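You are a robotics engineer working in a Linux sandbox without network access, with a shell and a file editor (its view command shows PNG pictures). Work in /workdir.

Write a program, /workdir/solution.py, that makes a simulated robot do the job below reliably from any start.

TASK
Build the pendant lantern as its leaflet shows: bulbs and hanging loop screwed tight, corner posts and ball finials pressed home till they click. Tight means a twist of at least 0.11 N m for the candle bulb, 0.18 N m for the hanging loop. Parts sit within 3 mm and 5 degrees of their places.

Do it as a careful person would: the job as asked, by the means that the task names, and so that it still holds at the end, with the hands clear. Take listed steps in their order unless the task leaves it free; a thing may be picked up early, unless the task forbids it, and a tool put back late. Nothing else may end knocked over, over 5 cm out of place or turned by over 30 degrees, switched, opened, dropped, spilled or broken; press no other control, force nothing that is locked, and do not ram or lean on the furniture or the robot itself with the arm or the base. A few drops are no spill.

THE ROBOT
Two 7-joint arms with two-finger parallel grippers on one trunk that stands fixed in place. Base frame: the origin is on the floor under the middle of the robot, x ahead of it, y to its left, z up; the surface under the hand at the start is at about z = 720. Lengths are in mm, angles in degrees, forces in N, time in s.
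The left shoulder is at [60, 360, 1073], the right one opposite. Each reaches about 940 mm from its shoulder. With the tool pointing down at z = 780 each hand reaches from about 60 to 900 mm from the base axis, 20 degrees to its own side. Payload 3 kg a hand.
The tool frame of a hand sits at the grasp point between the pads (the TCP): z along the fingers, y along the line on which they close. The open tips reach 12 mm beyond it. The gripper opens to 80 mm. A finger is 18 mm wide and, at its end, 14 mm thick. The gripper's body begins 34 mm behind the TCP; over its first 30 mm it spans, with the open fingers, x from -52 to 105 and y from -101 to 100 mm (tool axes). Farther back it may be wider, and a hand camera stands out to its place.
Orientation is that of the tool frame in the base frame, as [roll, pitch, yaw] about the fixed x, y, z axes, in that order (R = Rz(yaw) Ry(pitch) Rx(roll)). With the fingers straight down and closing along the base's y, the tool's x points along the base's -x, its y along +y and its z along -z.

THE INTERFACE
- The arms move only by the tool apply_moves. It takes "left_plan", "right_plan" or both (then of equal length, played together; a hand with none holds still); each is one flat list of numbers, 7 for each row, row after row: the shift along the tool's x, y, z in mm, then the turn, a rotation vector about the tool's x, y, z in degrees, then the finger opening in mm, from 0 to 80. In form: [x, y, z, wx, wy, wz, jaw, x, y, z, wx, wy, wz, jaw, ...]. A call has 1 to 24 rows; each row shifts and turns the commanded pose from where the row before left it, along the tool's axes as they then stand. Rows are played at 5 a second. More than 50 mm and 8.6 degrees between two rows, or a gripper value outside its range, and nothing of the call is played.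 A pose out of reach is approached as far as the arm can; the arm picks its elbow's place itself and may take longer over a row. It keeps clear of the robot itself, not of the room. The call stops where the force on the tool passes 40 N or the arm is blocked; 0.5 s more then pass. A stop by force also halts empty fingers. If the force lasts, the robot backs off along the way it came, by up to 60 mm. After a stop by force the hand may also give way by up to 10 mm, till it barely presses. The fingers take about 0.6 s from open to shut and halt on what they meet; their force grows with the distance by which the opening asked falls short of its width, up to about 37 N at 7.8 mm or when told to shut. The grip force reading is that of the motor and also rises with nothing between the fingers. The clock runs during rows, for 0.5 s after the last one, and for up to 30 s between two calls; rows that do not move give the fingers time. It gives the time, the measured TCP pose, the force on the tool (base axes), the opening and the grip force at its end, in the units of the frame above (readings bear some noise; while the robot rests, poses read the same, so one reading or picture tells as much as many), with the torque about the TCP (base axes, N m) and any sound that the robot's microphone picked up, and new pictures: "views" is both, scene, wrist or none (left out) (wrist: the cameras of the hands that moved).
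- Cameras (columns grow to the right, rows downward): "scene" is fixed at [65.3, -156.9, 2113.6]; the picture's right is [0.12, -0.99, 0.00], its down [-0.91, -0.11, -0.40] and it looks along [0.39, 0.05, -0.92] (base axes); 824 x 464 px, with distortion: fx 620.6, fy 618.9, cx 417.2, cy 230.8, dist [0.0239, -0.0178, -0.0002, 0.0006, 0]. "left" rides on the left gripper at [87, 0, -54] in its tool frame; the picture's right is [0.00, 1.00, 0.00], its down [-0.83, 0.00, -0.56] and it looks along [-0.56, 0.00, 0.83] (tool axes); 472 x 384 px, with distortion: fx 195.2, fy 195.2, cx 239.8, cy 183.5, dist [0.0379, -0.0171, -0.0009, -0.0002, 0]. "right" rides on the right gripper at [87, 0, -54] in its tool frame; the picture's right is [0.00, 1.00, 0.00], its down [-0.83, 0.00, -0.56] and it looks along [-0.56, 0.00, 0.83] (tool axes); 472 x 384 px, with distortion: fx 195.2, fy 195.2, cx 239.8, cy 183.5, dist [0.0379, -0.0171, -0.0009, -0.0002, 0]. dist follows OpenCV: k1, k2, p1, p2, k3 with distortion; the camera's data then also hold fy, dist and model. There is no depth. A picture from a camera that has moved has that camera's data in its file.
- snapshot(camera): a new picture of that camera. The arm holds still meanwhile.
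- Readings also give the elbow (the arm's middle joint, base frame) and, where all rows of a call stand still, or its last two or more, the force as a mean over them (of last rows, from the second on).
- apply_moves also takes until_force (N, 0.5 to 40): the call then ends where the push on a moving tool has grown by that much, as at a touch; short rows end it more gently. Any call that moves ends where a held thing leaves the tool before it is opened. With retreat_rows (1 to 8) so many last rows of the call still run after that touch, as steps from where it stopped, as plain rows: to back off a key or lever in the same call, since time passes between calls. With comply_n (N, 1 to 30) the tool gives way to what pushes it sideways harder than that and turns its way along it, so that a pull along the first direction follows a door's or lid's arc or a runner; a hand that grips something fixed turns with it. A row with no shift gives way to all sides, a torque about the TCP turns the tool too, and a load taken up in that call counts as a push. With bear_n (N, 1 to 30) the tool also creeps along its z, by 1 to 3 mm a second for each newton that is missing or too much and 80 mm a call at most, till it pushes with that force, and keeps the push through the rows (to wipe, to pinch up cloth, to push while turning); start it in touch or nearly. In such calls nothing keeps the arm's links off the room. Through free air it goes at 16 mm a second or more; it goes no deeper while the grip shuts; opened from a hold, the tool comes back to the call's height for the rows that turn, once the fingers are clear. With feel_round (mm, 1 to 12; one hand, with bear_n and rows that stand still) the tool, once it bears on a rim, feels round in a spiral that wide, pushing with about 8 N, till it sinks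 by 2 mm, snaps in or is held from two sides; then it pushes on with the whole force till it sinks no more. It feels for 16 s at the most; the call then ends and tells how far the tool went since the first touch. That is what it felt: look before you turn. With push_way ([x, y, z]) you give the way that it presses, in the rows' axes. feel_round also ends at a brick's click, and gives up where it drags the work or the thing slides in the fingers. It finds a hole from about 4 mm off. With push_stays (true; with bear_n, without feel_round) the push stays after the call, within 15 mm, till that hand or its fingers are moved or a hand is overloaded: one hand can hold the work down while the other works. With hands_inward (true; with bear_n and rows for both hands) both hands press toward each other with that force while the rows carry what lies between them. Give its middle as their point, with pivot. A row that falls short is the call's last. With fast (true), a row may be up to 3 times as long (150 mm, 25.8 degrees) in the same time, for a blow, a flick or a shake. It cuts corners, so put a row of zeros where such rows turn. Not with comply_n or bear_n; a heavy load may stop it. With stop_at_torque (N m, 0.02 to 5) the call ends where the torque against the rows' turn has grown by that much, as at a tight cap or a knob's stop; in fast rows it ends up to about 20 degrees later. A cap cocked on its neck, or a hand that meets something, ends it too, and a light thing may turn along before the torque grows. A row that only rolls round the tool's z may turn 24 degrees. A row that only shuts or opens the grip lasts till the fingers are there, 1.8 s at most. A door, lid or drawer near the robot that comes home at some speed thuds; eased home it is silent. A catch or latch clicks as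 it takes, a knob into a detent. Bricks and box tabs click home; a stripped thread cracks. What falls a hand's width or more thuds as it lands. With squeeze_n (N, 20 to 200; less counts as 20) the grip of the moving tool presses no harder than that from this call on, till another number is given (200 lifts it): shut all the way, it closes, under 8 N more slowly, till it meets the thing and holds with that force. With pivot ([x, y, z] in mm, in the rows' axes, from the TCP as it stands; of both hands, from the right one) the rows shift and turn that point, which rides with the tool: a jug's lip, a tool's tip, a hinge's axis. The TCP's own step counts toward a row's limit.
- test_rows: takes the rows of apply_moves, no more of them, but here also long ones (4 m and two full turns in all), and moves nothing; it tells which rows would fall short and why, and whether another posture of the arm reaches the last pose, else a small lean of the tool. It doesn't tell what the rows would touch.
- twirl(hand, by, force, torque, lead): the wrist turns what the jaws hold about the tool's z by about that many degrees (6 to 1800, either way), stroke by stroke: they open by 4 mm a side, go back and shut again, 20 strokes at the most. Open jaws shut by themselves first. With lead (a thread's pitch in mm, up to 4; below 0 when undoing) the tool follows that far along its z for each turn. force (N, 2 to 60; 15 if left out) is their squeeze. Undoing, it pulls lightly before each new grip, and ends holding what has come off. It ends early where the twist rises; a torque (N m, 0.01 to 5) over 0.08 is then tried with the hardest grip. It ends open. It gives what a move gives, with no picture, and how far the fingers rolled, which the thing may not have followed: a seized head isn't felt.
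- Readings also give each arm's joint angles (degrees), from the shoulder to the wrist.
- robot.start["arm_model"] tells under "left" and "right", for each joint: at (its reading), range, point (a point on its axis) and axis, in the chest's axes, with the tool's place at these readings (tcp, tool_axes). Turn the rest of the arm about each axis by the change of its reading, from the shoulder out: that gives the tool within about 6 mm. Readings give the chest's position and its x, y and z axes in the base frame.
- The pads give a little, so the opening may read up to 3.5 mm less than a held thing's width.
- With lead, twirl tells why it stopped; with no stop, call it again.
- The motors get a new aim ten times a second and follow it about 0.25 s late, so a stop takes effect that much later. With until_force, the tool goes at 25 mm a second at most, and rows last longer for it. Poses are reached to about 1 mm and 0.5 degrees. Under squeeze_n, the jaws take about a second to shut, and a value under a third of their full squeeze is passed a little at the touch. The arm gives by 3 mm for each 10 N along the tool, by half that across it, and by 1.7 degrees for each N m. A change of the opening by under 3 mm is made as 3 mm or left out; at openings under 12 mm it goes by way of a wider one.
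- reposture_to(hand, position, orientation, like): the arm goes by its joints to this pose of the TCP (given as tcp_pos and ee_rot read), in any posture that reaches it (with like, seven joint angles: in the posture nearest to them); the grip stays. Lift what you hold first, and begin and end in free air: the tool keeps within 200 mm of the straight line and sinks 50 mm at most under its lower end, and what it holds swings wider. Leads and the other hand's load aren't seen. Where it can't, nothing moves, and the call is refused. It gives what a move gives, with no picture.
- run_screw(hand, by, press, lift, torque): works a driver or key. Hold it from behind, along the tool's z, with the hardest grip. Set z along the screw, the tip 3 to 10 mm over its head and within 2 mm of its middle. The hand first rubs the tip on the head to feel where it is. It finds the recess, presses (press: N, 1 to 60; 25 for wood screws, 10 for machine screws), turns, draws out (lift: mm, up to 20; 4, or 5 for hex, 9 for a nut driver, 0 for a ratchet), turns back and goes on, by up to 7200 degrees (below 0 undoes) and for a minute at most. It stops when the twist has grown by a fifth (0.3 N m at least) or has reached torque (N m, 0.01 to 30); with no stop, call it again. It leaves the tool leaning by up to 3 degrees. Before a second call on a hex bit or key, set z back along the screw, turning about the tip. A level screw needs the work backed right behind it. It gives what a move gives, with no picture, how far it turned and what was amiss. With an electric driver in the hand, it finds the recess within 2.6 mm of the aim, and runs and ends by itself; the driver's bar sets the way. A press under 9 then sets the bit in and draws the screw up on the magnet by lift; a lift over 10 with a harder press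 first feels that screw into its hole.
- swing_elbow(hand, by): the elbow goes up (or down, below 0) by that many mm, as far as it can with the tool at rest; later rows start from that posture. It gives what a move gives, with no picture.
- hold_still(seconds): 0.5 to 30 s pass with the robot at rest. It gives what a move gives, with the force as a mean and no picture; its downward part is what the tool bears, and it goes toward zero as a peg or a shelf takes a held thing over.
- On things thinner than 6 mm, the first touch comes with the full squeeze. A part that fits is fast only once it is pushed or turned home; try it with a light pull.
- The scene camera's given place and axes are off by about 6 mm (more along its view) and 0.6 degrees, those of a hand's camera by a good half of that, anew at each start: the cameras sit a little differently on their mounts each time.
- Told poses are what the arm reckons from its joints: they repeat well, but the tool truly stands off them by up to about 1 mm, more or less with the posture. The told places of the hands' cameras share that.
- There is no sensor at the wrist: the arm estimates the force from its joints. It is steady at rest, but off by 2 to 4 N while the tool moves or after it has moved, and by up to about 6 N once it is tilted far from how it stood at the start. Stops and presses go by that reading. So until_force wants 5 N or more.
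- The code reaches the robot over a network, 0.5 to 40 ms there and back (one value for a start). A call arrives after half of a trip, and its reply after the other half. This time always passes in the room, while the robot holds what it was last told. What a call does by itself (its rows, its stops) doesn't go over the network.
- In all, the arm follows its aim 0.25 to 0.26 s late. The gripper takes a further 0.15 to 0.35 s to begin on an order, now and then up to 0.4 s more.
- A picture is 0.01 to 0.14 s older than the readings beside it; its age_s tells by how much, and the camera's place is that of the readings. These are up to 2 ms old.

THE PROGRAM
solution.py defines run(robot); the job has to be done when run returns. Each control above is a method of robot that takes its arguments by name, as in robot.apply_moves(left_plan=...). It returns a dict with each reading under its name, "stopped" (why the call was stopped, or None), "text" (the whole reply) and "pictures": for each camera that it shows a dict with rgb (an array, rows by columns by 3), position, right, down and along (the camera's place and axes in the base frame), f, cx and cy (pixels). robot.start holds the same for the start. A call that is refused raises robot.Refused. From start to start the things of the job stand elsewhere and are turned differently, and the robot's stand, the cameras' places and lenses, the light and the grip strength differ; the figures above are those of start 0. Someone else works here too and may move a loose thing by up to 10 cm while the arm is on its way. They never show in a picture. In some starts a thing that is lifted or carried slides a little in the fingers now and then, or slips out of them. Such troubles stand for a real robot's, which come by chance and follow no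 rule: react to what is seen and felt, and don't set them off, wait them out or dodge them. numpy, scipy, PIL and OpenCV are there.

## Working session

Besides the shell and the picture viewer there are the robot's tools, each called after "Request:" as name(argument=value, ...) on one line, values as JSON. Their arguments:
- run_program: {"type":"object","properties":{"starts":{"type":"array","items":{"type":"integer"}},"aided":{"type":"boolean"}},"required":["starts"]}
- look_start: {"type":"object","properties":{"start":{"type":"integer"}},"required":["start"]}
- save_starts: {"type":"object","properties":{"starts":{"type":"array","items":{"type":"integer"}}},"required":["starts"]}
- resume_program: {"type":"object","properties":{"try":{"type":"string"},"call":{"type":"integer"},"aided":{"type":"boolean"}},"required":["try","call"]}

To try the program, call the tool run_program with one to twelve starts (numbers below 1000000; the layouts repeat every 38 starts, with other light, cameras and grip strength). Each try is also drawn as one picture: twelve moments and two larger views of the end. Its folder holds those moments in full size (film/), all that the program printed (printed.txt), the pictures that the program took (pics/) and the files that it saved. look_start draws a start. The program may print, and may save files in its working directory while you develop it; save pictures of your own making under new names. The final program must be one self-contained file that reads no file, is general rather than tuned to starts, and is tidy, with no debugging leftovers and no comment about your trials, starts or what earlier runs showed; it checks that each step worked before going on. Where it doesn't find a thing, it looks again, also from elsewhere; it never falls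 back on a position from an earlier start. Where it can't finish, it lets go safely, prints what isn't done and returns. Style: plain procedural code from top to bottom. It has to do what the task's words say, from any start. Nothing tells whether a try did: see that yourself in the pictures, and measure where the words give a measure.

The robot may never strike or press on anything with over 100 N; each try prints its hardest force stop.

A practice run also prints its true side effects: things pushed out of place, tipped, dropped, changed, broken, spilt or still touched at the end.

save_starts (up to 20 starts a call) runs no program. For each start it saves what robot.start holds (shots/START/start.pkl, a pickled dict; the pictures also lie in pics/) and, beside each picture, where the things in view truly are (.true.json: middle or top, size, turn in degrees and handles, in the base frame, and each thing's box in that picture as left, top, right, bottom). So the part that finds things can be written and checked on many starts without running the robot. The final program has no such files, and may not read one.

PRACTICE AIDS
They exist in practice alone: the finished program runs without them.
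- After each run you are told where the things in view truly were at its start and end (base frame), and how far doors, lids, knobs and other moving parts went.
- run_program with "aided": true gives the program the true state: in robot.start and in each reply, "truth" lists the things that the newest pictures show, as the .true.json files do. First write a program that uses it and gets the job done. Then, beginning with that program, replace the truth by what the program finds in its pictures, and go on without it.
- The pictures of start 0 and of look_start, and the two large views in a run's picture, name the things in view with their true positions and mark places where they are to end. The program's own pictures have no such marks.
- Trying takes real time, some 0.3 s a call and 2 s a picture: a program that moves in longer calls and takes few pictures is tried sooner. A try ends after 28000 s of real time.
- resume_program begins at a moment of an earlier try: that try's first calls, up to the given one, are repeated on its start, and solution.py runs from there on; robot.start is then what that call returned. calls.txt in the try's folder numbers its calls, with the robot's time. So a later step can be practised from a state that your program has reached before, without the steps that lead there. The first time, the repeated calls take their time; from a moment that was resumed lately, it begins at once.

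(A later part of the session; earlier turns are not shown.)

```bash
cd /workdir; cat src/s7_find.py
```

```text
# ---------------------------------------------------------------- finding things

KIT = {"base": 1, "roof": 1, "block": 1, "rack": 1, "post": 4, "bulb": 3, "sleeve": 3, "cup": 3, "loop": 1,
       "collar": 1, "finial": 4}
# The height of its foot and its tilt, for each part that can lie on its side.
LYING = {"bulb": (20.6, 97), "finial": (7.8, 86), "loop": (14.8, 103.6), "sleeve": (12, 90), "post": (6, 90)}
CELL = 2.0
EYE_LEEWAY = [4, 4, 4, 0.5, 0.5, 0.5]


def lies(pose):
    return bool(abs(pose[2, 2]) < 0.7)


def ways_to_rest(kind):
    """The poses in which a thing can rest on the table, its middle over the origin."""
    poses = [shift(z=LYING[kind][0]) @ turn(y=LYING[kind][1]) @ turn(z=90)] if kind in LYING else []
    poses += [np.eye(4)] if kind not in ("bulb", "post") else []
    return [shift(*-carry(pose, SHAPES[kind]["middle"])[:2], TABLE_Z) @ pose for pose in poses]


def askew(thing):
    """Whether a thing leans or lies on something, so that a grip on it can't be trusted for building."""
    kind, pose = thing["kind"], thing["pose"]
    if angle(pose[:3, 2], UP) < 8:
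        return False
    rest = ways_to_rest(kind)[0]
    return abs(angle(pose[:3, 2], UP) - angle(rest[:3, 2], UP)) > 12 or middle_of(kind, pose)[2] > middle_of(kind, rest)[2] + 3


def body(kind):
    """A thing's largest solid."""
    return max(SHAPES[kind]["solids"], key=lambda solid: np.ptp(solid["corners"], axis=0).prod())


def core(kind):
    """Points spread through the inside of a thing, where it has its main colour."""
    form, dice = SHAPES[kind], np.random.default_rng(0)
    points = dice.uniform(form["corners"].min(0), form["corners"].max(0), (3000, 3))
    depths = [(points @ solid["planes"][:, :3].T + solid["planes"][:, 3]).max(1) for solid in form["solids"]
              if solid["colour"] == body(kind)["colour"]]
    return points[np.min(depths, axis=0) < -1][:150]


CORES = {kind: core(kind) for kind in KIT}


def table_grid(cell, z):
    x, y = np.meshgrid(np.arange(160, 1150, cell), np.arange(-850, 700, cell), indexing="ij")
    return np.dstack([x, y, np.full_like(x, z)])


def covered(view, shapes, grow, colour=None):
    return cv2.dilate(paint(view, shapes, colour), cv2.getStructuringElement(cv2.MORPH_ELLIPSE, (2 * grow + 1,) * 2))


def ballots(view, things):
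    """For each pixel beside the hand: its colour shares, or a sixth share where a known thing shows."""
    known = covered(view, posed(things), 2)[..., None]
    hand = covered(view, gripper_at(view["tool"], view["jaw"]), 8)[..., None]
    shares = np.dstack([view["colours"] * (1 - known), known]) * (1 - hand)
    return np.pad(shares[2:-2, 2:-2], ((2, 2), (2, 2), (0, 0)))


def likely_poses(kind, views, things):
    """Where the pictures show an unclaimed patch like this thing: groups of poses, the best place first."""
    if kind == "post":
        yield from ((1, [rack["pose"] @ shift(x, 0, RACK_FLOOR)]) for rack in every("rack") for x in RACK_SLOTS)
    form, papers, found = SHAPES[kind], [ballots(view, things) for view in views], []
    half = int(form["radius"] / CELL) + 8
    for rest in ways_to_rest(kind):
        grid = table_grid(CELL, carry(rest, body(kind)["corners"])[:, 2].mean())
        coarse = [project(view, cv2.resize(grid, None, fx=0.2, fy=0.2)).astype(np.float32) for view in views]
        votes = sum(sample(np.dstack([paper[..., body(kind)["colour"]], paper[..., GREEN], paper[..., :5].sum(2)]),
                           cv2.resize(pixels, grid.shape[1::-1])) for paper, pixels in zip(papers, coarse))
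        own, green, count = cv2.split(votes)
        alike = np.clip((0.7 * own + 0.3 * count - 1.3 * green) / (count + 0.1), 0, 1)
        taken = np.clip((count - 2 * green) / (count + 0.1), 0, 1)
        turns = range(0, 360, 10) if lies(rest) or len(form["solids"]) > 2 or form["radius"] > 60 else [0]
        scores = []
        for degrees in turns:
            inside = np.zeros((2 * half + 1,) * 2, np.uint8)
            for solid in form["solids"]:
                flat = carry(turn(z=degrees) @ rest, solid["corners"])[:, 1::-1] / CELL + half
                cv2.fillConvexPoly(inside, cv2.convexHull(np.round(16 * flat).astype(np.int32)), 1, shift=4)
            around = cv2.dilate(inside, cv2.getStructuringElement(cv2.MORPH_ELLIPSE, (9, 9))) - inside
            scores.append(cv2.filter2D(alike, -1, inside / inside.sum()) - cv2.filter2D(taken, -1, around / around.sum()))
        scores = np.array(scores)
        best = scores.max(0)
        for _ in range(8):
            row, column = np.unravel_index(best.argmax(), best.shape)
            here = scores[:, row, column]
            peaks = (here >= np.roll(here, 1)) & (here >= np.roll(here, -1)) & (here > 0.9 * here.max())
            ways = np.array(turns)[peaks]
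            found.append((here.max(), [shift(*grid[row, column, :2]) @ turn(z=degrees) @ rest for degrees in ways]))
            cv2.circle(best, (int(column), int(row)), half // 2, -1.0, -1)
    yield from sorted((pair for pair in found if pair[0] > 0.15), key=lambda pair: -pair[0])


def best_views(kind, pose, views, others, count):
    """The views that show a thing largest and most of it."""
    points = carry(pose, CORES[kind])
    shares = [in_sight(view, points, others).mean() for view in views]
    worth = [share ** 2 / np.linalg.norm(camera(view)[:3, 3] - points.mean(0)) for view, share in zip(views, shares)]
    return [views[i] for i in np.argsort(worth)[::-1][:count] if shares[i] > 0.3]


def fit_resting(kind, pose, views, others, off=5.0, count=3):
    """Fit a thing that rests somewhere, from a pose that may be so many mm off."""
    views = best_views(kind, pose, views, others, count)
    if not views:
        return pose, 0.0
    form = SHAPES[kind]
    spin = min(np.degrees(off / form["radius"]), 20)
    if lies(pose):
        leeway, axes = [off, off, 0.2, 0, 5 if kind == "bulb" else 0.5, spin], turn(z=heading(pose[:3, 2]))[:3, :3]
    else:
        tip = 1.0 if kind == "post" else 0
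        leeway, axes = [off, off, 0, tip, tip, 3 if kind == "post" else spin], np.eye(3)
    nearest = min(np.linalg.norm(camera(view)[:3, 3] - carry(pose, form["middle"])) for view in views)
    return fit(form, pose, views, leeway, others, np.clip(1.5 * off * views[0]["focal"][0] / nearest, 3, 12), axes)


def traces(kind, view, others):
    """For each pixel: above zero where it has this thing's colour for no other known reason, below zero on the table."""
    colour = body(kind)["colour"]
    own = view["colours"][..., colour] * (1 - covered(view, others, 2, colour))
    trace = (own - 2 * view["colours"][..., GREEN]) * (1 - covered(view, gripper_at(view["tool"], view["jaw"]), 8))
    return np.pad(trace[2:-2, 2:-2], 2)


def likeliest(kind, fits, views, others):
    """That of some (pose, agreement) pairs which best accounts for edges and traces; in doubt the first."""
    marks = [traces(kind, view, others) for view in views]
    covers = [sum((mark * paint(view, [(SHAPES[kind], pose)])).sum() for mark, view in zip(marks, views)) for pose, _ in fits]
    merits = np.array([agree for _, agree in fits]) + np.array(covers) / max(np.abs(covers).max(), 50)
    merits[0] += 0.02
    return fits[merits.argmax()]


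def fit_either_way(kind, pose, views, others, off=5.0, count=3):
    """Fit a resting thing and, if it lies, see whether it fits better with its ends swapped."""
    views = best_views(kind, pose, views, others, count)
    pose, agree = fit_resting(kind, pose, views, others, off)
    if not lies(pose):
        return pose, agree
    pivot, axis = middle_of(kind, pose), UP
    if kind == "post":
        pivot, axis = carry(pose, body(kind)["corners"].mean(0)), pose[:3, 1]
    swapped = fit_resting(kind, nudged(pose, np.hstack([0, 0, 0, 180 * axis]), pivot), views, others, off)
    return likeliest(kind, [(pose, agree), swapped], views, others)


def missing(kind):
    return KIT[kind] - len(every(kind))


def locate(kind, views, guesses=(), count=3):
    """Add the missing things of this kind to the known ones, as far as the views show them."""
    wanted, others, found = missing(kind), posed(besides()), []
    tries = itertools.chain([(0.6, [pose]) for pose in guesses], likely_poses(kind, views, besides()))
    for score, poses in tries if wanted else []:
        pose, agree = max((fit_either_way(kind, pose, views, others, count=count) for pose in poses), key=lambda pair: pair[1])
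        taken = [thing["pose"] for thing in besides() if thing["kind"] == kind] + [pose for pose, _, _ in found]
        if agree > 0.5 and all(np.linalg.norm(middle_of(kind, pose) - middle_of(kind, other)) > 14 for other in taken):
            found.append((pose, agree, score))
        if sum(agree > 0.65 for _, agree, _ in found) == wanted:
            break
    found.sort(key=lambda one: -one[1] - one[2])
    THINGS.extend({"kind": kind, "pose": pose, "seat": None} for pose, _, _ in found[:wanted])


def map_clutter(views):
    """Find the table's top, and what stands on it besides the kit."""
    cell, papers = 10.0, [ballots(view, besides()) for view in views]

    def votes(z):
        return sum(sample(paper, project(view, table_grid(cell, z))) for paper, view in zip(papers, views))

    def filled(shares):
        return (shares[..., GREEN] < 0.5) & (shares[..., :4].sum(2) >= shares[..., 5])

    def opened(mask, size):
        return cv2.morphologyEx(mask.astype(np.uint8), cv2.MORPH_OPEN, np.ones((size, size))) > 0

    grid, shares = table_grid(cell, TABLE_Z), votes(TABLE_Z + 4)
    table = cv2.boxPoints(cv2.minAreaRect(grid[opened(shares[..., GREEN] > 0.9, 5)][:, :2].astype(np.float32)))
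    ROOM["edges"] = ConvexHull(table).equations
    wall = grid[..., 0] > np.sort(table[:, 0])[2] - 20
    taken = opened(filled(shares) & (within_table(grid) > 15), 3)
    wooden = opened(taken & (shares[..., WOOD] > 0.4 * shares.sum(2)), 2)
    leaflets = taken & ~wall & (cv2.dilate(wooden.astype(np.uint8), np.ones((25, 25))) == 0)
    count = np.cumsum(taken, axis=0)
    depth = cell * (count - np.maximum.accumulate(np.where(taken, 0, count), axis=0))
    taken, points = taken | wall, []
    for height in np.arange(4, 290, cell):  # a leaflet leans back; the rest is as high as the views allow
        above = taken & np.where(leaflets, 1.65 * depth > height, filled(votes(TABLE_Z + height + cell)) | wall)
        points.append(grid[taken & (cv2.erode(above.astype(np.uint8), np.ones((3, 3))) == 0)] + height * UP)
        taken = above
    ROOM["clutter"] = np.vstack(points)


def scan(yaw=0):
    """Pictures of the whole table from above, the cameras looking toward yaw."""
    views = []
    for hand, lanes in zip(HANDS, ((-480, -300, -120), (380, 210, 40))):
        for number, y in enumerate(lanes):
            for x, lean in ((480, 25), (680, 15))[::(-1) ** number]:
                travel(hand, hand_pose((x, y, SURVEY_Z), yaw, lean))
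                if ARMS[hand]["jaw"] < 80:
                    set_jaws(hand, 80)
                views.append(look(hand))
    return views


def close_views(hand, place, yaws):
    """Close pictures of a place from as many of these sides as the arm has room for."""
    views = []
    for yaw in yaws:
        for distance, lean in itertools.product((190, 250, 310), (10, 0, 25)):
            tool = hand_pose((0, 0, 0), easy_yaw(hand, place) + yaw, lean)
            tool[:3, 3] = place - carry(tool @ EYES[hand], distance * UP)
            if strain(hand, [tool], [80], 0, obstacles(besides()))[0] < 6:
                ARMS[hand]["jaw"] = 80.0
                travel(hand, tool)
                views.append(look(hand))
                break
    return views


def nearest_hand(place):
    return min(HANDS, key=lambda hand: stretch(hand, place))


def calibrate(hand, views):
    """Find how a camera truly sits on its hand, by looking at one large part from all round."""
    thing = min((the("base"), the("roof")), key=lambda one: stretch(hand, one["pose"][:3, 3]))
    close = close_views(hand, middle_of(thing["kind"], thing["pose"]), (-120, -40, 40, 120))
    own = close + [view for view in views if view["hand"] == hand]
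    thing["pose"], agree = fit(SHAPES[thing["kind"]], thing["pose"], own, [6, 6, 0, 0, 0, 2], posed(besides(thing)), 12,
                               eye_leeway=EYE_LEEWAY)
    if agree < 0.5:
        raise Setback(f"the {hand} camera could not be calibrated")


def first_survey(views):
    """Find everything on the table, and calibrate both cameras."""
    THINGS.clear()
    locate("base", views, count=1)
    base = the("base")
    for hand, off in zip(HANDS, (5, 0)):
        base["pose"], _ = fit(SHAPES["base"], base["pose"], [view for view in views if view["hand"] == hand],
                              [off, off, 0, 0, 0, off], reach=8, eye_leeway=EYE_LEEWAY)
    for kind in KIT:
        locate(kind, views)
    map_clutter(views)
    for hand in reversed(HANDS):
        calibrate(hand, views)
    take_stock(views)
    ROOM["backdrops"] = [cv2.dilate(ballots(view, THINGS), np.ones((7, 7))) for view in views]


def move_base(pose):
    """Note where the base stands, and with it all that is built on it."""
    the("base")["pose"] = shift(*pose[:2, 3], TABLE_Z) @ turn(z=heading(pose[:3, 0]))
    for thing in THINGS:
        if thing["seat"] is not None:
            thing["pose"] = the("base")["pose"] @ thing["seat"]


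def take_stock(views):
    """Find anew where the base and all loose things are."""
    base = the("base")
    loose = [thing for thing in besides(base) if thing["seat"] is None]
    THINGS[:] = besides(*loose)
    built = besides(base)
    places = ([shift(*(poses[0][:2, 3] - base["pose"][:2, 3])) @ base["pose"] @ turn(z=degrees) for degrees in range(-40, 41, 10)]
              for _, poses in likely_poses("base", views, []))
    for poses in itertools.chain([[base["pose"]]], places):
        pose, agree = max((fit_resting("base", pose, views, [(SHAPES[one["kind"]], pose @ one["seat"]) for one in built], 7)
                           for pose in poses), key=lambda pair: pair[1])
        if agree > 0.55:
            move_base(pose)
            break
    else:
        raise Setback("the base is not to be seen")
    for kind in KIT:
        locate(kind, views, [thing["pose"] for thing in loose if thing["kind"] == kind and not askew(thing)])
    map_clutter(views)


# ---------------------------------------------------------------- finding a part that has strayed

def clouds(kind, views):
    """The clouds of points that a scan shows newly in this thing's colour, the clearest first."""
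    cell = 5.0
    marks = [np.minimum(traces(kind, view, posed(besides())), backdrop[..., body(kind)["colour"]] < 0.2)
             for view, backdrop in zip(views, ROOM["backdrops"])]
    grid = np.stack([table_grid(cell, TABLE_Z + height) for height in np.arange(5, 270, cell)])
    inside, votes = within_table(grid[0]) > 0, np.zeros(grid.shape[:3])
    for level, points in zip(votes, grid):
        for mark, view in zip(marks, views):
            coarse = project(view, cv2.resize(points, None, fx=0.5, fy=0.5)).astype(np.float32)
            level += sample(mark, cv2.resize(coarse, points.shape[1::-1])) * inside
    labels, count = ndimage.label(ndimage.binary_dilation(votes > 1.5))
    weights = ndimage.sum_labels(np.maximum(votes - 1.5, 0) ** 2, labels, np.arange(count) + 1)
    return [grid[(labels == label + 1) & (votes > max(1.5, 0.4 * votes[labels == label + 1].max()))]
            for label in np.argsort(-weights)[:4]]


def poses_over(kind, cloud, views):
    """Poses near a cloud in which a thing covers its traces in the views, each with how well it does."""
    form, dice, count, tries = SHAPES[kind], np.random.default_rng(0), 24, 60
    marks, tree = [cv2.GaussianBlur(traces(kind, view, posed(besides())), (0, 0), 1) for view in views], cKDTree(cloud)
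    places, turns = dice.choice(cloud, count), Rotation.from_quat(dice.normal(size=(count, 4)))
    for step in np.geomspace(1, 0.02, 30):
        noise = dice.normal(size=(tries, count, 6)) * step * np.linspace(0, 1, tries)[:, None, None]
        places = (places + 20 * noise[..., :3]).reshape(-1, 3)
        turns = Rotation.from_rotvec(noise[..., 3:].reshape(-1, 3)) * turns[np.tile(np.arange(count), tries)]
        points = places[:, None] + (CORES[kind] - form["middle"]) @ turns.as_matrix().transpose(0, 2, 1)
        scores = np.mean([sample(mark, project(view, points)).mean(1) for mark, view in zip(marks, views)], axis=0)
        scores -= (np.maximum(tree.query(places)[0] - 0.5 * form["radius"], 0) + np.maximum(TABLE_Z - points[..., 2].min(1), 0)) / 20
        best = scores.reshape(tries, count).argmax(0) * count + np.arange(count)
        places, turns, scores = places[best], turns[best], scores[best]
    return [(score, shift(*place) @ turn(*twist) @ shift(*-form["middle"]))
            for score, place, twist in zip(scores, places, turns.as_rotvec(degrees=True))]


def identify(kind, cloud, views):
    """Add a thing that rests on or against others at a cloud, if close views show one there."""
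    fits = [fit(SHAPES[kind], pose, views, [4, 4, 4, 12, 12, 12], posed(besides()), 4)
            for score, pose in poses_over(kind, cloud, views) if score > 0.1]
    fits = [(pose, agree) for pose, agree in fits if agree > 0.55]
    if fits:
        pose = likeliest(kind, fits, views, posed(besides()))[0]
        if lies(pose):
            step = {"post": 90, "roof": 90, "loop": 180}.get(kind, 1)
            pose = pose @ turn(z=step * round((heading(pose[2, :3]) - 90) / step))
        THINGS.append({"kind": kind, "pose": fit_either_way(kind, pose, views, posed(besides()), 8)[0], "seat": None})


def search(kind, views):
    """Look for missing things: closely where a scan shows their colour, and then all over from other sides."""
    for cloud in clouds(kind, views):
        if missing(kind):
            close = close_views(nearest_hand(cloud.mean(0)), cloud.mean(0), (-120, -40, 40, 120))
            if len(close) > 1:
                identify(kind, cloud, close)
    for yaw in (-70, 70):
        if missing(kind):
            locate(kind, scan(yaw))
    map_clutter(views)
```

```bash
cd /workdir; cat src/s6_room.py src/s8_plan.py
```

```text
# ---------------------------------------------------------------- room to move

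THINGS = []  # everything of the kit: kind, pose, and seat (its pose on the base) once it is built in
ROOM = {"clutter": np.zeros((0, 3))}  # the table's edges, and whatever else stands on it
PALM_BOXES = np.array([[(-24, -103, -62), (24, 103, -34)], [(-32, -103, -150), (32, 103, -55)],
                       [(-52, -19, -85), (-20, 19, -43)], [(25, -7, -112), (62, 7, -78)],
                       [(55, -7, -94), (90, 7, -62)]], float)
PALM_CORNERS = np.array([corner for low_high in PALM_BOXES for corner in itertools.product(*low_high.T)])
CAMERA_BALL = (94.0, 0.0, -63.0), 23.0
SURVEY_Z = TABLE_Z + 320.0  # a hand at this height clears everything on the table


def skin(form, gap=5.0):
    """Points all over a shape's surface."""
    points = [form["corners"], form["creases"][:, :3]]
    for solid in form["solids"]:
        low, high, planes = solid["corners"].min(0), solid["corners"].max(0), solid["planes"]
        grid = np.array(list(itertools.product(*[np.linspace(a, b, int((b - a) / gap) + 2) for a, b in zip(low, high)])))
        heights = grid @ planes[:, :3].T + planes[:, 3]
        onto = grid - heights.max(1)[:, None] * planes[heights.argmax(1), :3]
        points.append(onto[np.abs(heights.max(1)) < gap / 2])
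    points = np.vstack(points)
    return points[np.unique(np.round(points / (0.7 * gap)), axis=0, return_index=True)[1]]


SKINS = {kind: skin(form) for kind, form in SHAPES.items()}


def every(kind):
    return [thing for thing in THINGS if thing["kind"] == kind]


def the(kind):
    if not every(kind):
        raise Setback(f"the {kind} is not to be seen")
    return every(kind)[0]


def besides(*left_out):
    """The things that rest somewhere, but for these."""
    left_out += tuple(ARMS[hand]["load"] for hand in HANDS)
    return [thing for thing in THINGS if not any(thing is other for other in left_out)]


def posed(things):
    return [(SHAPES[thing["kind"]], thing["pose"]) for thing in things]


def middle_of(kind, pose):
    return carry(pose, SHAPES[kind]["middle"])


def within_table(points):
    """How far points lie inside the table's edge."""
    return -(np.asarray(points)[..., :2] @ ROOM["edges"][:, :2].T + ROOM["edges"][:, 2]).max(-1)


def obstacles(things):
    return np.vstack([ROOM["clutter"]] + [carry(thing["pose"], SKINS[thing["kind"]]) for thing in things])


def box_distance(points, boxes):
    if len(points) == 0:
        return 99.0
    outside = np.maximum(np.maximum(boxes[:, 0] - points[:, None], points[:, None] - boxes[:, 1]), 0)
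    return float(np.sqrt((outside * outside).sum(2).min()))


def hand_room(pose, jaw, points):
    """The room that the fingers, palm and camera have among these points, up to 40 mm."""
    local = carry(inverse(pose), points)
    local = local[(np.abs(local - (43, 0, -70)) < (115, 145, 122)).all(1)]
    local[:, 1] = np.abs(local[:, 1])
    fingers = np.array([[(-9, 0, -7), (9, 15, 12)], [(-10, 9, -14), (10, 22, -7)],
                        [(-10, 13, -36), (10, 27, -14)]]) + (0, jaw / 2, 0)
    middle, radius = CAMERA_BALL
    body = min(box_distance(local, PALM_BOXES), np.linalg.norm(local - middle, axis=1).min(initial=99) - radius,
               carry(pose, PALM_CORNERS)[:, 2].min() - TABLE_Z, carry(pose, middle)[2] - radius - TABLE_Z)
    return min(box_distance(local, fingers), body - 1, 40.0)


def arm_balls(hand, joints):
    """Balls that cover the forearm and wrist, for rows of joint angles: centres and radii."""
    tools, points, axes = arm_frames(hand, joints)
    elbow, wrist, cross = points[:, 3], points[:, 4], axes[:, 5]
    balls = [(tools[:, :3, 3] - back * tools[:, :3, 2], radius) for back, radius in ((135, 47), (190, 52), (250, 55))]
    balls += [(wrist + side * cross, 58) for side in (-65, 0, 65)]
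    balls += [(wrist + share * (elbow - wrist) + side * cross, 55) for share in (0.2, 0.4) for side in (-60, 60)]
    balls += [(wrist + share * (elbow - wrist), 85) for share in (0.6, 0.8, 1.0)]
    return np.stack([centre for centre, _ in balls], 1), np.array([radius for _, radius in balls])


def arm_room(hand, joints, tree):
    """The room that the arm has from the table and a tree of points, for rows of joint angles."""
    centres, radii = arm_balls(hand, joints)
    nearest = tree.query(centres, distance_upper_bound=140)[0]
    return (np.minimum(nearest, centres[..., 2] - TABLE_Z) - radii).min(1)


def load_room(load, pose, points):
    """The room that a held thing has among these points, up to 40 mm."""
    if load is None:
        return 40.0
    form, at = SHAPES[load["kind"]], pose @ load["grip"]
    near = points[(np.abs(points - carry(at, form["middle"])) < form["radius"] + 40).all(1)]
    return min(distance_to(form, at, near).min(initial=40.0), carry(at, form["corners"])[:, 2].min() - TABLE_Z)


def sweep(hand, a, b, speed):
    """The poses of the rows from a to b, turning the way round that the wrist can."""
    start, end = hand_angles(hand, a), hand_angles(hand, b)
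    count = int(np.ceil(max(apart(a, b) / speed, np.linalg.norm(end - start) / min(7.5, 0.35 * speed), 1)))
    return [hand_pose(a[:3, 3] + share * (b[:3, 3] - a[:3, 3]), *(start + share * (end - start)))
            for share in np.linspace(0, 1, count + 1)[1:]]


def ways_up(hand, pose, level, clear):
    """Up to two poses at this level to which the hand can rise, straight up if it can."""
    rise = max(level - pose[2, 3], 0)
    inward = -carry(turn(z=bearing(hand, pose[:3, 3])), compass(8)[[0, 1, 7, 2, 6, 3, 5, 4]])
    sides = [np.zeros(3)] + [out * way for out in (45, 110) for way in inward]
    tops = [shift(*(side + rise * UP)) @ pose for side in sides]
    reached = spare_turn(hand, postures(hand, tops), np.array(tops)) > 2
    return list(itertools.islice((top for top, good in zip(tops, reached) if good and clear(pose, top)), 2))


def routes(hand, start, goal, clear):
    """Ways from start to goal as lists of corners, the low and short ones first."""
    low, high = sorted((start[2, 3], goal[2, 3]))
    yield [goal]
    for level in [*np.arange(low, high - 20, 50), *(high + np.array([0, 25, 55, 90, 130, 180, 240, 310]))]:
        for up, over in itertools.product(*[ways_up(hand, pose, level, clear) for pose in (start, goal)]):
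            middle = (up[:3, 3] + over[:3, 3]) / 2
            first, last = hand_angles(hand, up), hand_angles(hand, over)
            yield [up, over, goal]
            yield [up, hand_pose(over[:3, 3], *first), over, goal]
            yield [up, hand_pose(up[:3, 3], *last), over, goal]
            for out in (stretch(hand, middle), 560.0, 680.0, 420.0):
                place = middle + (out - stretch(hand, middle)) * turn(z=bearing(hand, middle))[:3, 0]
                yield [up, hand_pose(place, (first[0] + last[0]) / 2), over, goal]
                yield [up, hand_pose(place, first[0]), hand_pose(place, last[0]), over, goal]


def find_way(hand, joints, start, goal, onward, jaw, load):
    """The corners of a way that keeps hand, load and arm clear and lets the arm go on to a pose, or None.

    A load keeps away from the table's edges if it can.
    """
    points = obstacles(besides())
    tree, known = cKDTree(points), {}

    def room(pose):
        key = pose.round(2).tobytes()
        if key not in known:
            known[key] = min(hand_room(pose, jaw, points), load_room(load, pose, points))
        return known[key]

    def inland(pose):
        return within_table(middle_of(load["kind"], pose @ load["grip"])) if load else np.inf

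    def keeps(measure, poses, wanted, slack, growth):
        limits = [(end[:3, 3], measure(end) - slack) for end in (start, goal)]
        return all(measure(pose) >= min(wanted, *[least + np.linalg.norm((pose[:3, 3] - end) * growth) for end, least in limits])
                   for pose in poses)

    def clear(a, b):
        poses = sweep(hand, a, b, 15.0)
        return keeps(inland, poses, *brink) and keeps(room, poses, margin, 1, 0.01 * margin)

    present = arm_room(hand, joints[None], tree)[0]
    for margin, brink in [(18.0, (130, 20, (0.25, 0.25, 0))), (12.0, (130, 25, 0)), (7.0, (-np.inf, 0, 0))][::1 if load else 2]:
        for corners in routes(hand, start, goal, clear):
            if all(clear(a, b) for a, b in zip([start] + corners, corners)):
                rows = [pose for a, b in zip([start] + corners, corners + [onward]) for pose in sweep(hand, a, b, 30.0)]
                angles = follow(hand, joints, rows)
                rooms = arm_room(hand, angles, tree)
                if (spare_turn(hand, angles, np.array(rows))[1:].min() > 0
                        and rooms.min() > min(margin, present - 2, max(rooms[-1] - 2, 0))):
                    return corners
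    return None


def go_if_clear(hand, goal, onward):
    """Go to a pose if there is a clear way. Tells whether there was."""
    arm = ARMS[hand]
    jaw = max(arm["jaw"], float(reading(hand, "grip_width")))
    corners = find_way(hand, reading(hand, "joint angles"), arm["aim"], goal, onward, jaw, arm["load"])
    if corners is None:
        return False
    legs = [(a, b) for a, b in zip([arm["aim"]] + corners, corners) if b is goal or not np.allclose(a, b)]
    stopped = play(hand, [pose for a, b in legs for pose in sweep(hand, a, b, 25.0 if arm["load"] else 35.0) + [b]])
    if stopped or apart(arm["aim"], goal) > 3 or np.linalg.norm(turn_between(arm["aim"], goal)) > 2:
        raise Setback(stopped or f"the {hand} hand fell short")
    return True


def make_way(hand, goal, onward):
    """Go to a pose, if need be with stops at which the elbow is lifted."""
    stops = [shift(z=60) @ goal, hand_pose([*goal[:2, 3], SURVEY_Z], hand_angles(hand, goal)[0])]
    if go_if_clear(hand, goal, onward):
        return
    for stop in [None] + stops + stops[:1]:
        if stop is None or go_if_clear(hand, stop, stop):
            command("swing_elbow", hand=hand, by=300)
            ARMS[hand].update(aim=tool_pose(hand), rests=0)
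            if go_if_clear(hand, goal, onward):
                return
    raise Setback(f"there is no clear way for the {hand} hand")


def park(hand):
    """Put a hand well out of the other's way, and bring its arm back into its easy posture."""
    side = np.sign(ARMS[hand]["points"][0, 1])
    pose = hand_pose((380, side * 560, SURVEY_Z + 40), side * 30)
    if apart(ARMS[hand]["aim"], pose) > 30:
        make_way(hand, pose, pose)
        easy = postures(hand, [pose])[0]
        if np.abs(easy - reading(hand, "joint angles")).max() > 30:
            command("reposture_to", hand=hand, position=pose[:3, 3].tolist(), like=easy.tolist(),
                    orientation=Rotation.from_matrix(pose[:3, :3]).as_euler("xyz", degrees=True).tolist())
            ARMS[hand].update(aim=tool_pose(hand), rests=0)


def travel(hand, goal, onward=None):
    """Go to a pose in free air, in a posture from which the hand can go straight on to onward."""
    park(HANDS[hand == HANDS[0]])
    make_way(hand, goal, goal if onward is None else onward)


# ---------------------------------------------------------------- planning

MIDDLE = np.zeros((1, 2))
# The leaflet's steps. Heights are those of a part's foot over the table: where it meets what takes it,
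# how low the hand brings it, and where it ends. It is gripped so far up its axis, standing and lying.
STEPS = {
    "cup": dict(places=STEMS, mouth=90, low=50, seat=22, standing=[12], lying=[6]),
    "sleeve": dict(places=STEMS, mouth=90, low=34.5, seat=34.2, standing=[45, 52], lying=[45, 35]),
    "bulb": dict(places=STEMS, mouth=90, low=82.5, seat=75.3, standing=[56], lying=[42, 50, 34]),
    "post": dict(places=CORNERS, mouth=30.3, low=10, seat=8.5, standing=[166], lying=[166, 135, 105, 75]),
    "roof": dict(places=MIDDLE, mouth=203.5, low=183.5, seat=183.5, standing=[52], lying=[42]),
    "finial": dict(places=CORNERS, mouth=203.5, low=196, seat=194, standing=[19], lying=[14]),
    "collar": dict(places=MIDDLE, mouth=254.5, low=235.5, seat=235.5, standing=[12], lying=[6]),
    "loop": dict(places=MIDDLE, mouth=254.5, low=253.5, seat=247.5, standing=[43], lying=[8]),
}
ORDER = list(STEPS)
# How the tool may lean from the axis of a standing and of a lying part, and what that costs.
LEANS = {0: 0, 15: 1.5, 25: 3, 35: 4, 45: 5, -15: 2.5, -25: 4}
SIDE_LEANS = {-45: 0, -35: 1, -55: 1, -70: 2, -90: 1, -110: 2, -130: 3, 90: 1, 75: 1, 65: 2, 105: 2, 120: 2, 135: 3}
HARD = 25.0  # a cost at which a hand has hardly any room
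LIFT = 45.0


def tool_for(kind, pose, grip):
    """The tool pose for a grip on a resting thing, raised as far as the finger tips need."""
    tool, floor = pose @ inverse(grip), carry(pose, SHAPES[kind]["corners"])[:, 2].min()
    floor = floor + 1 if floor > TABLE_Z + 4 else TABLE_Z
    wide = span(kind, grip) / 2 + 22 if abs(tool[2, 1]) > 0.05 else 0
    lowest = carry(tool, list(itertools.product((-9, 9), (-wide, wide), (-7, 12))))[:, 2].min()
    way = UP - tool[2, 1] * tool[:3, 1]
    return shift(*way / max(way[2], 0.1) * max(floor + 1.6 - lowest, 0)) @ tool


def usable(kind, pose, ways):
    """The grips for those of these (cost, tool pose) pairs that come from above and keep the palm off the thing."""
    tools = [(cost, tool, tool_for(kind, pose, inverse(tool) @ pose)) for cost, tool in ways if tool[2, 2] < -0.4]
    return [(cost, inverse(raised) @ pose) for cost, tool, raised in tools
            if apart(tool, raised) * -tool[2, 2] < 9.5 and hand_room(raised, 80, carry(pose, SKINS[kind])) > 1]


def grips(kind, pose):
    """The ways to grip a resting thing across its axis: (cost, its pose in the tool frame)."""
    if lies(pose):
        spins, leans, heights = (90, 270), SIDE_LEANS, STEPS[kind]["lying"]
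    else:
        spins, leans, heights = range(0, 360, {"post": 90, "loop": 180}.get(kind, 15)), LEANS, STEPS[kind]["standing"]
    return usable(kind, pose, [(cost + 2 * rank, pose @ hand_pose((0, 0, height), spin, lean)) for spin in spins
                               for lean, cost in leans.items() for rank, height in enumerate(heights)])


def rough_grips(kind, pose):
    """These and further grips, good enough for moving a thing aside."""
    ways = []
    if lies(pose):
        along, heights = heading(pose[:3, 2]), STEPS[kind]["lying"] + {"post": [45, 15], "sleeve": [15]}.get(kind, [])
        ways += [(carry(pose, height * UP), along, off) for height in heights
                 for off in ([0] if kind == "post" else range(-30, 31, 10))]
        ways += [(middle_of(kind, pose), along + 90, off) for off in range(-20, 21, 10)]
        ways += [(middle_of(kind, pose) + side * turn(z=along)[:3, 1], along + 90, 0) for side in (-4, 4)]
    elif kind == "loop":
        ways += [(carry(pose, STEPS[kind]["standing"][0] * UP), heading(pose[:3, 0]), off) for off in range(-40, 41, 10)]
    tools = [(4 + (abs(lean) + 2 * abs(off) + 4 * abs(roll)) / 10, hand_pose(place, yaw + off + side, lean, roll))
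             for place, yaw, off in ways for side in (0, 180) for roll in (0, -14, 14)
             for lean in (-25, -15, 0, 15, 25, 30, 35, 40, 45, 55)]
    return grips(kind, pose) + [(cost, grip) for cost, grip in usable(kind, pose, tools) if span(kind, grip) < 58]


def span(kind, grip):
    """How far the fingers must open to pass a thing in this grip."""
    points = carry(grip, SKINS[kind])
    return 2 * np.abs(points[(np.linalg.norm(points[:, ::2], axis=1) < 25) & (points[:, 2] < 13), 1]).max(initial=5)


def strain(hand, tools, jaws, rise, points):
    """For each tool pose, how tight it is to stand there and to rise from there; infinite where the arm can't."""
    keys = np.column_stack([np.round(tools, 2).reshape(-1, 16), np.round(np.divide(jaws, 4))]) + 0.0
    _, first, again = np.unique(keys, axis=0, return_index=True, return_inverse=True)
    tools, jaws, costs = np.array(tools)[first], np.array(jaws)[first], np.full(len(first), np.inf)
    near = points[np.linalg.norm(points[:, :2] - tools[0, :2, 3], axis=1) < 210]
    rooms = np.array([40.0 * (stretch(hand, tool[:3, 3]) < 910) for tool in tools])
    for up in np.linspace(0, rise, 4):
        for i in np.flatnonzero(rooms > 1):
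            rooms[i] = min(rooms[i], hand_room(shift(z=up) @ tools[i], jaws[i], near))
    free = rooms > 1
    if free.any():
        both = np.concatenate([tools[free], shift(z=rise) @ tools[free]])
        joints = postures(hand, both)
        spare = spare_turn(hand, joints, both).reshape(2, -1).min(0)
        arm = arm_room(hand, joints, cKDTree(points)).reshape(2, -1).min(0)
        tight = 15 / rooms[free] + 40 / np.maximum(spare, 1) + 40 / np.maximum(arm, 1)
        costs[free] = np.where((spare > 2) & (arm > 3), tight, np.inf)
    return costs[again.ravel()]


def takes(kind, pose, ways, points):
    """Those of these ways to grip a thing in which a hand can take it up: (cost, hand, grip, opening)."""
    tools, jaws = [pose @ inverse(grip) for _, grip in ways], [span(kind, grip) + 6 for _, grip in ways]
    return [(cost + more, hand, grip, jaw) for hand in HANDS if ways
            for (cost, grip), jaw, more in zip(ways, jaws, strain(hand, tools, jaws, LIFT, points)) if more < np.inf]


def carries(kind, pose, taken, ends, rise, points):
    """The ways to bring a thing, so taken, to one of these poses, the easiest first: (cost, hand, grip, end)."""
    found = []
    for hand in HANDS:
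        pairs = [(cost, grip, jaw, end) for cost, which, grip, jaw in taken if which == hand for end in ends]
        if pairs:
            tools = [tool_for(kind, end, grip) if end[2, 3] < TABLE_Z + 25 else end @ inverse(grip) for _, grip, _, end in pairs]
            costs = strain(hand, tools, [pair[2] for pair in pairs], rise, points)
            found += [(cost + more + angle(pose[:3, :3] @ grip[1, :3], end[:3, :3] @ grip[1, :3]) / 200, hand, grip, end)
                      for (cost, grip, _, end), more in zip(pairs, costs) if more < np.inf]
    return sorted(found, key=lambda way: way[0])


def carries_to_seat(kind, pose, place, points):
    step = STEPS[kind]
    low = the("base")["pose"] @ shift(*place, step["low"])
    ends = [low @ turn(z=degrees) for degrees in range(0, 360, 90 if kind in ("post", "roof") else 15)]
    taken = takes(kind, pose, grips(kind, pose), points)
    return carries(kind, pose, taken, ends, step["mouth"] - step["low"] + 15, points)


def outlook(thing, step):
    """The obstacles that there will be round a thing after a step of the leaflet, or at its own turn."""
    kinds = ORDER[:ORDER.index(step) + 1]
    built = [{"kind": kind, "pose": the("base")["pose"] @ shift(*place, STEPS[kind]["seat"])}
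             for kind in kinds for place in seat_order(kind)]
    built = built[:-1] if step == thing["kind"] else built
    return obstacles(built + [other for other in besides(thing) if other["kind"] not in kinds])


def effort(thing, points):
    """How hard it is to take a thing up among these obstacles; infinite where no hand can."""
    kind, pose, least = thing["kind"], thing["pose"], np.inf
    for ways in (grips, rough_grips):
        if least > HARD:
            least = min([least] + [way[0] for way in takes(kind, pose, ways(kind, pose), points)])
    return least


def seat_order(kind):
    """A step's places, the one farthest from the shoulder nearest to the rack first."""
    return sorted(STEPS[kind]["places"], key=lambda place: -stretch("left", carry(the("base")["pose"], (*place, 0))))


def free_spots(thing):
    """Places on the table with room to set a thing down, the roomy and near ones first."""
    grid = table_grid(20.0, TABLE_Z).reshape(-1, 3)
    radius = 45 if thing["kind"] == "post" else SHAPES[thing["kind"]]["radius"]
    grid = grid[within_table(grid) > radius + 25]
    room = cKDTree(obstacles(besides(thing))[:, :2]).query(grid[:, :2])[0] - radius
    far = np.array([min(stretch(hand, place) for hand in HANDS) for place in grid])
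    worth = np.minimum(room, 50) - 0.05 * np.linalg.norm(grid - thing["pose"][:3, 3], axis=1) - 0.2 * np.maximum(far - 620, 0)
    spots = []
    for i in np.argsort(-worth):
        if room[i] > 8 and len(spots) < 12 and all(np.linalg.norm(grid[i] - spot) > 70 for spot in spots):
            spots.append(grid[i])
    return spots


def resting_places(thing):
    """Groups of like poses in which a thing can be set down on its way to its place, the handiest first."""
    kind, tree = thing["kind"], cKDTree(obstacles(besides(thing))[:, :2])
    if kind == "post" and not askew(thing):
        stops = [rack["pose"] @ shift(x, 0, RACK_FLOOR) for rack in every("rack") for x in RACK_SLOTS]
        yield from ([stop @ turn(z=degrees) for degrees in range(0, 360, 90)] for stop in stops
                    if all(apart(stop, post["pose"]) > 20 for post in every(kind)))
    for spot, rest in itertools.product(free_spots(thing), ways_to_rest(kind)):
        ends = [shift(*spot[:2]) @ turn(z=degrees) @ rest for degrees in range(0, 360, 45)]
        yield [end for end in ends if tree.query(carry(end, SKINS[kind])[:, :2])[0].min() > 8
               and within_table(carry(end, SKINS[kind])).min() > 0]


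def carries_aside(thing, place):
    """Ways to set a thing down where it can be taken to its place from."""
    kind, now = thing["kind"], obstacles(besides(thing))
    later = now if kind == "post" else outlook(thing, kind)
    taken, found = sorted(takes(kind, thing["pose"], rough_grips(kind, thing["pose"]), now), key=lambda way: way[0]), []
    for ends in filter(None, resting_places(thing)):
        fitting = (way for way in taken if hand_room(tool_for(kind, ends[0], way[2]), way[3], now[:0]) > 1)
        ways = carries(kind, thing["pose"], list(itertools.islice(fitting, 12)), ends, LIFT, now)
        for end in ends:
            way = next((way for way in ways if way[3] is end), None)
            onward = way and carries_to_seat(kind, end, place, later)
            if onward:
                found.append((way[0] + onward[0][0], *way[1:]))
        if len(found) > 5:
            break
    return sorted(found, key=lambda way: way[0])


def tips_behind(own, way):
    """The poses in which the shut fingers stand just behind these points, to push them this way: (cost, tool pose)."""
    across, middle = np.cross(UP, way), (own.min(0) + own.max(0)) / 2
    heights = np.linspace(own[:, 2].min() + 2, own[:, 2].max() - 5, 3)
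    for height, side, yaw, lean in itertools.product(heights, (0, -0.35, 0.35), range(0, 360, 45), (0, 30, 45, 58, -20)):
        tool = hand_pose(middle + side * np.ptp(own @ across) * across, heading(way) + yaw, lean)
        tool[2, 3] += height - carry(tool, [(-9, 0, 12), (9, 0, 12)])[:, 2].min()
        if hand_room(tool, 0, own[:0]) < 2:
            continue
        while hand_room(tool, 0, own) < 2:
            tool = shift(*-2 * way) @ tool
        if np.linalg.norm(own - carry(tool, 6 * UP), axis=1).min() < 20:
            yield (height - TABLE_Z) / 4 + 12 * abs(side) + abs(lean) / 10 + yaw % 90 / 10, tool


def pushes(thing):
    """The ways to push a thing into the open with the shut fingers, the best first: (cost, hand, from, to)."""
    own, points, found = carry(thing["pose"], SKINS[thing["kind"]]), obstacles(besides(thing)), []
    tree, middle = cKDTree(points), middle_of(thing["kind"], thing["pose"])
    for way in compass(16):
        rooms = [tree.query(own + out * way)[0].min() for out in (0, 8, 20, 40)]
        if min(rooms) < min(rooms[0] - 1, 5) or within_table(middle + 40 * way) < min(within_table(middle) - 1, 60):
            continue
        later = min(effort({**thing, "pose": shift(*40 * way) @ thing["pose"]}, points), 60 - min(rooms[-1], 20))
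        tips = list(tips_behind(own, way))
        starts, ends = [tool for _, tool in tips], [shift(*40 * way) @ tool for _, tool in tips]
        for hand in HANDS if tips else ():
            costs = (strain(hand, starts, [0] * len(tips), LIFT, np.vstack([points, own]))
                     + strain(hand, ends, [0] * len(tips), LIFT, points) + [later + cost for cost, _ in tips])
            found += [(cost, hand, start, end) for cost, start, end in zip(costs, starts, ends) if cost < np.inf]
    return (push for push in sorted(found, key=lambda push: push[0])
            if all(hand_room(tool, 0, points) > 1 for tool in line(*push[2:], 8.0)))
```

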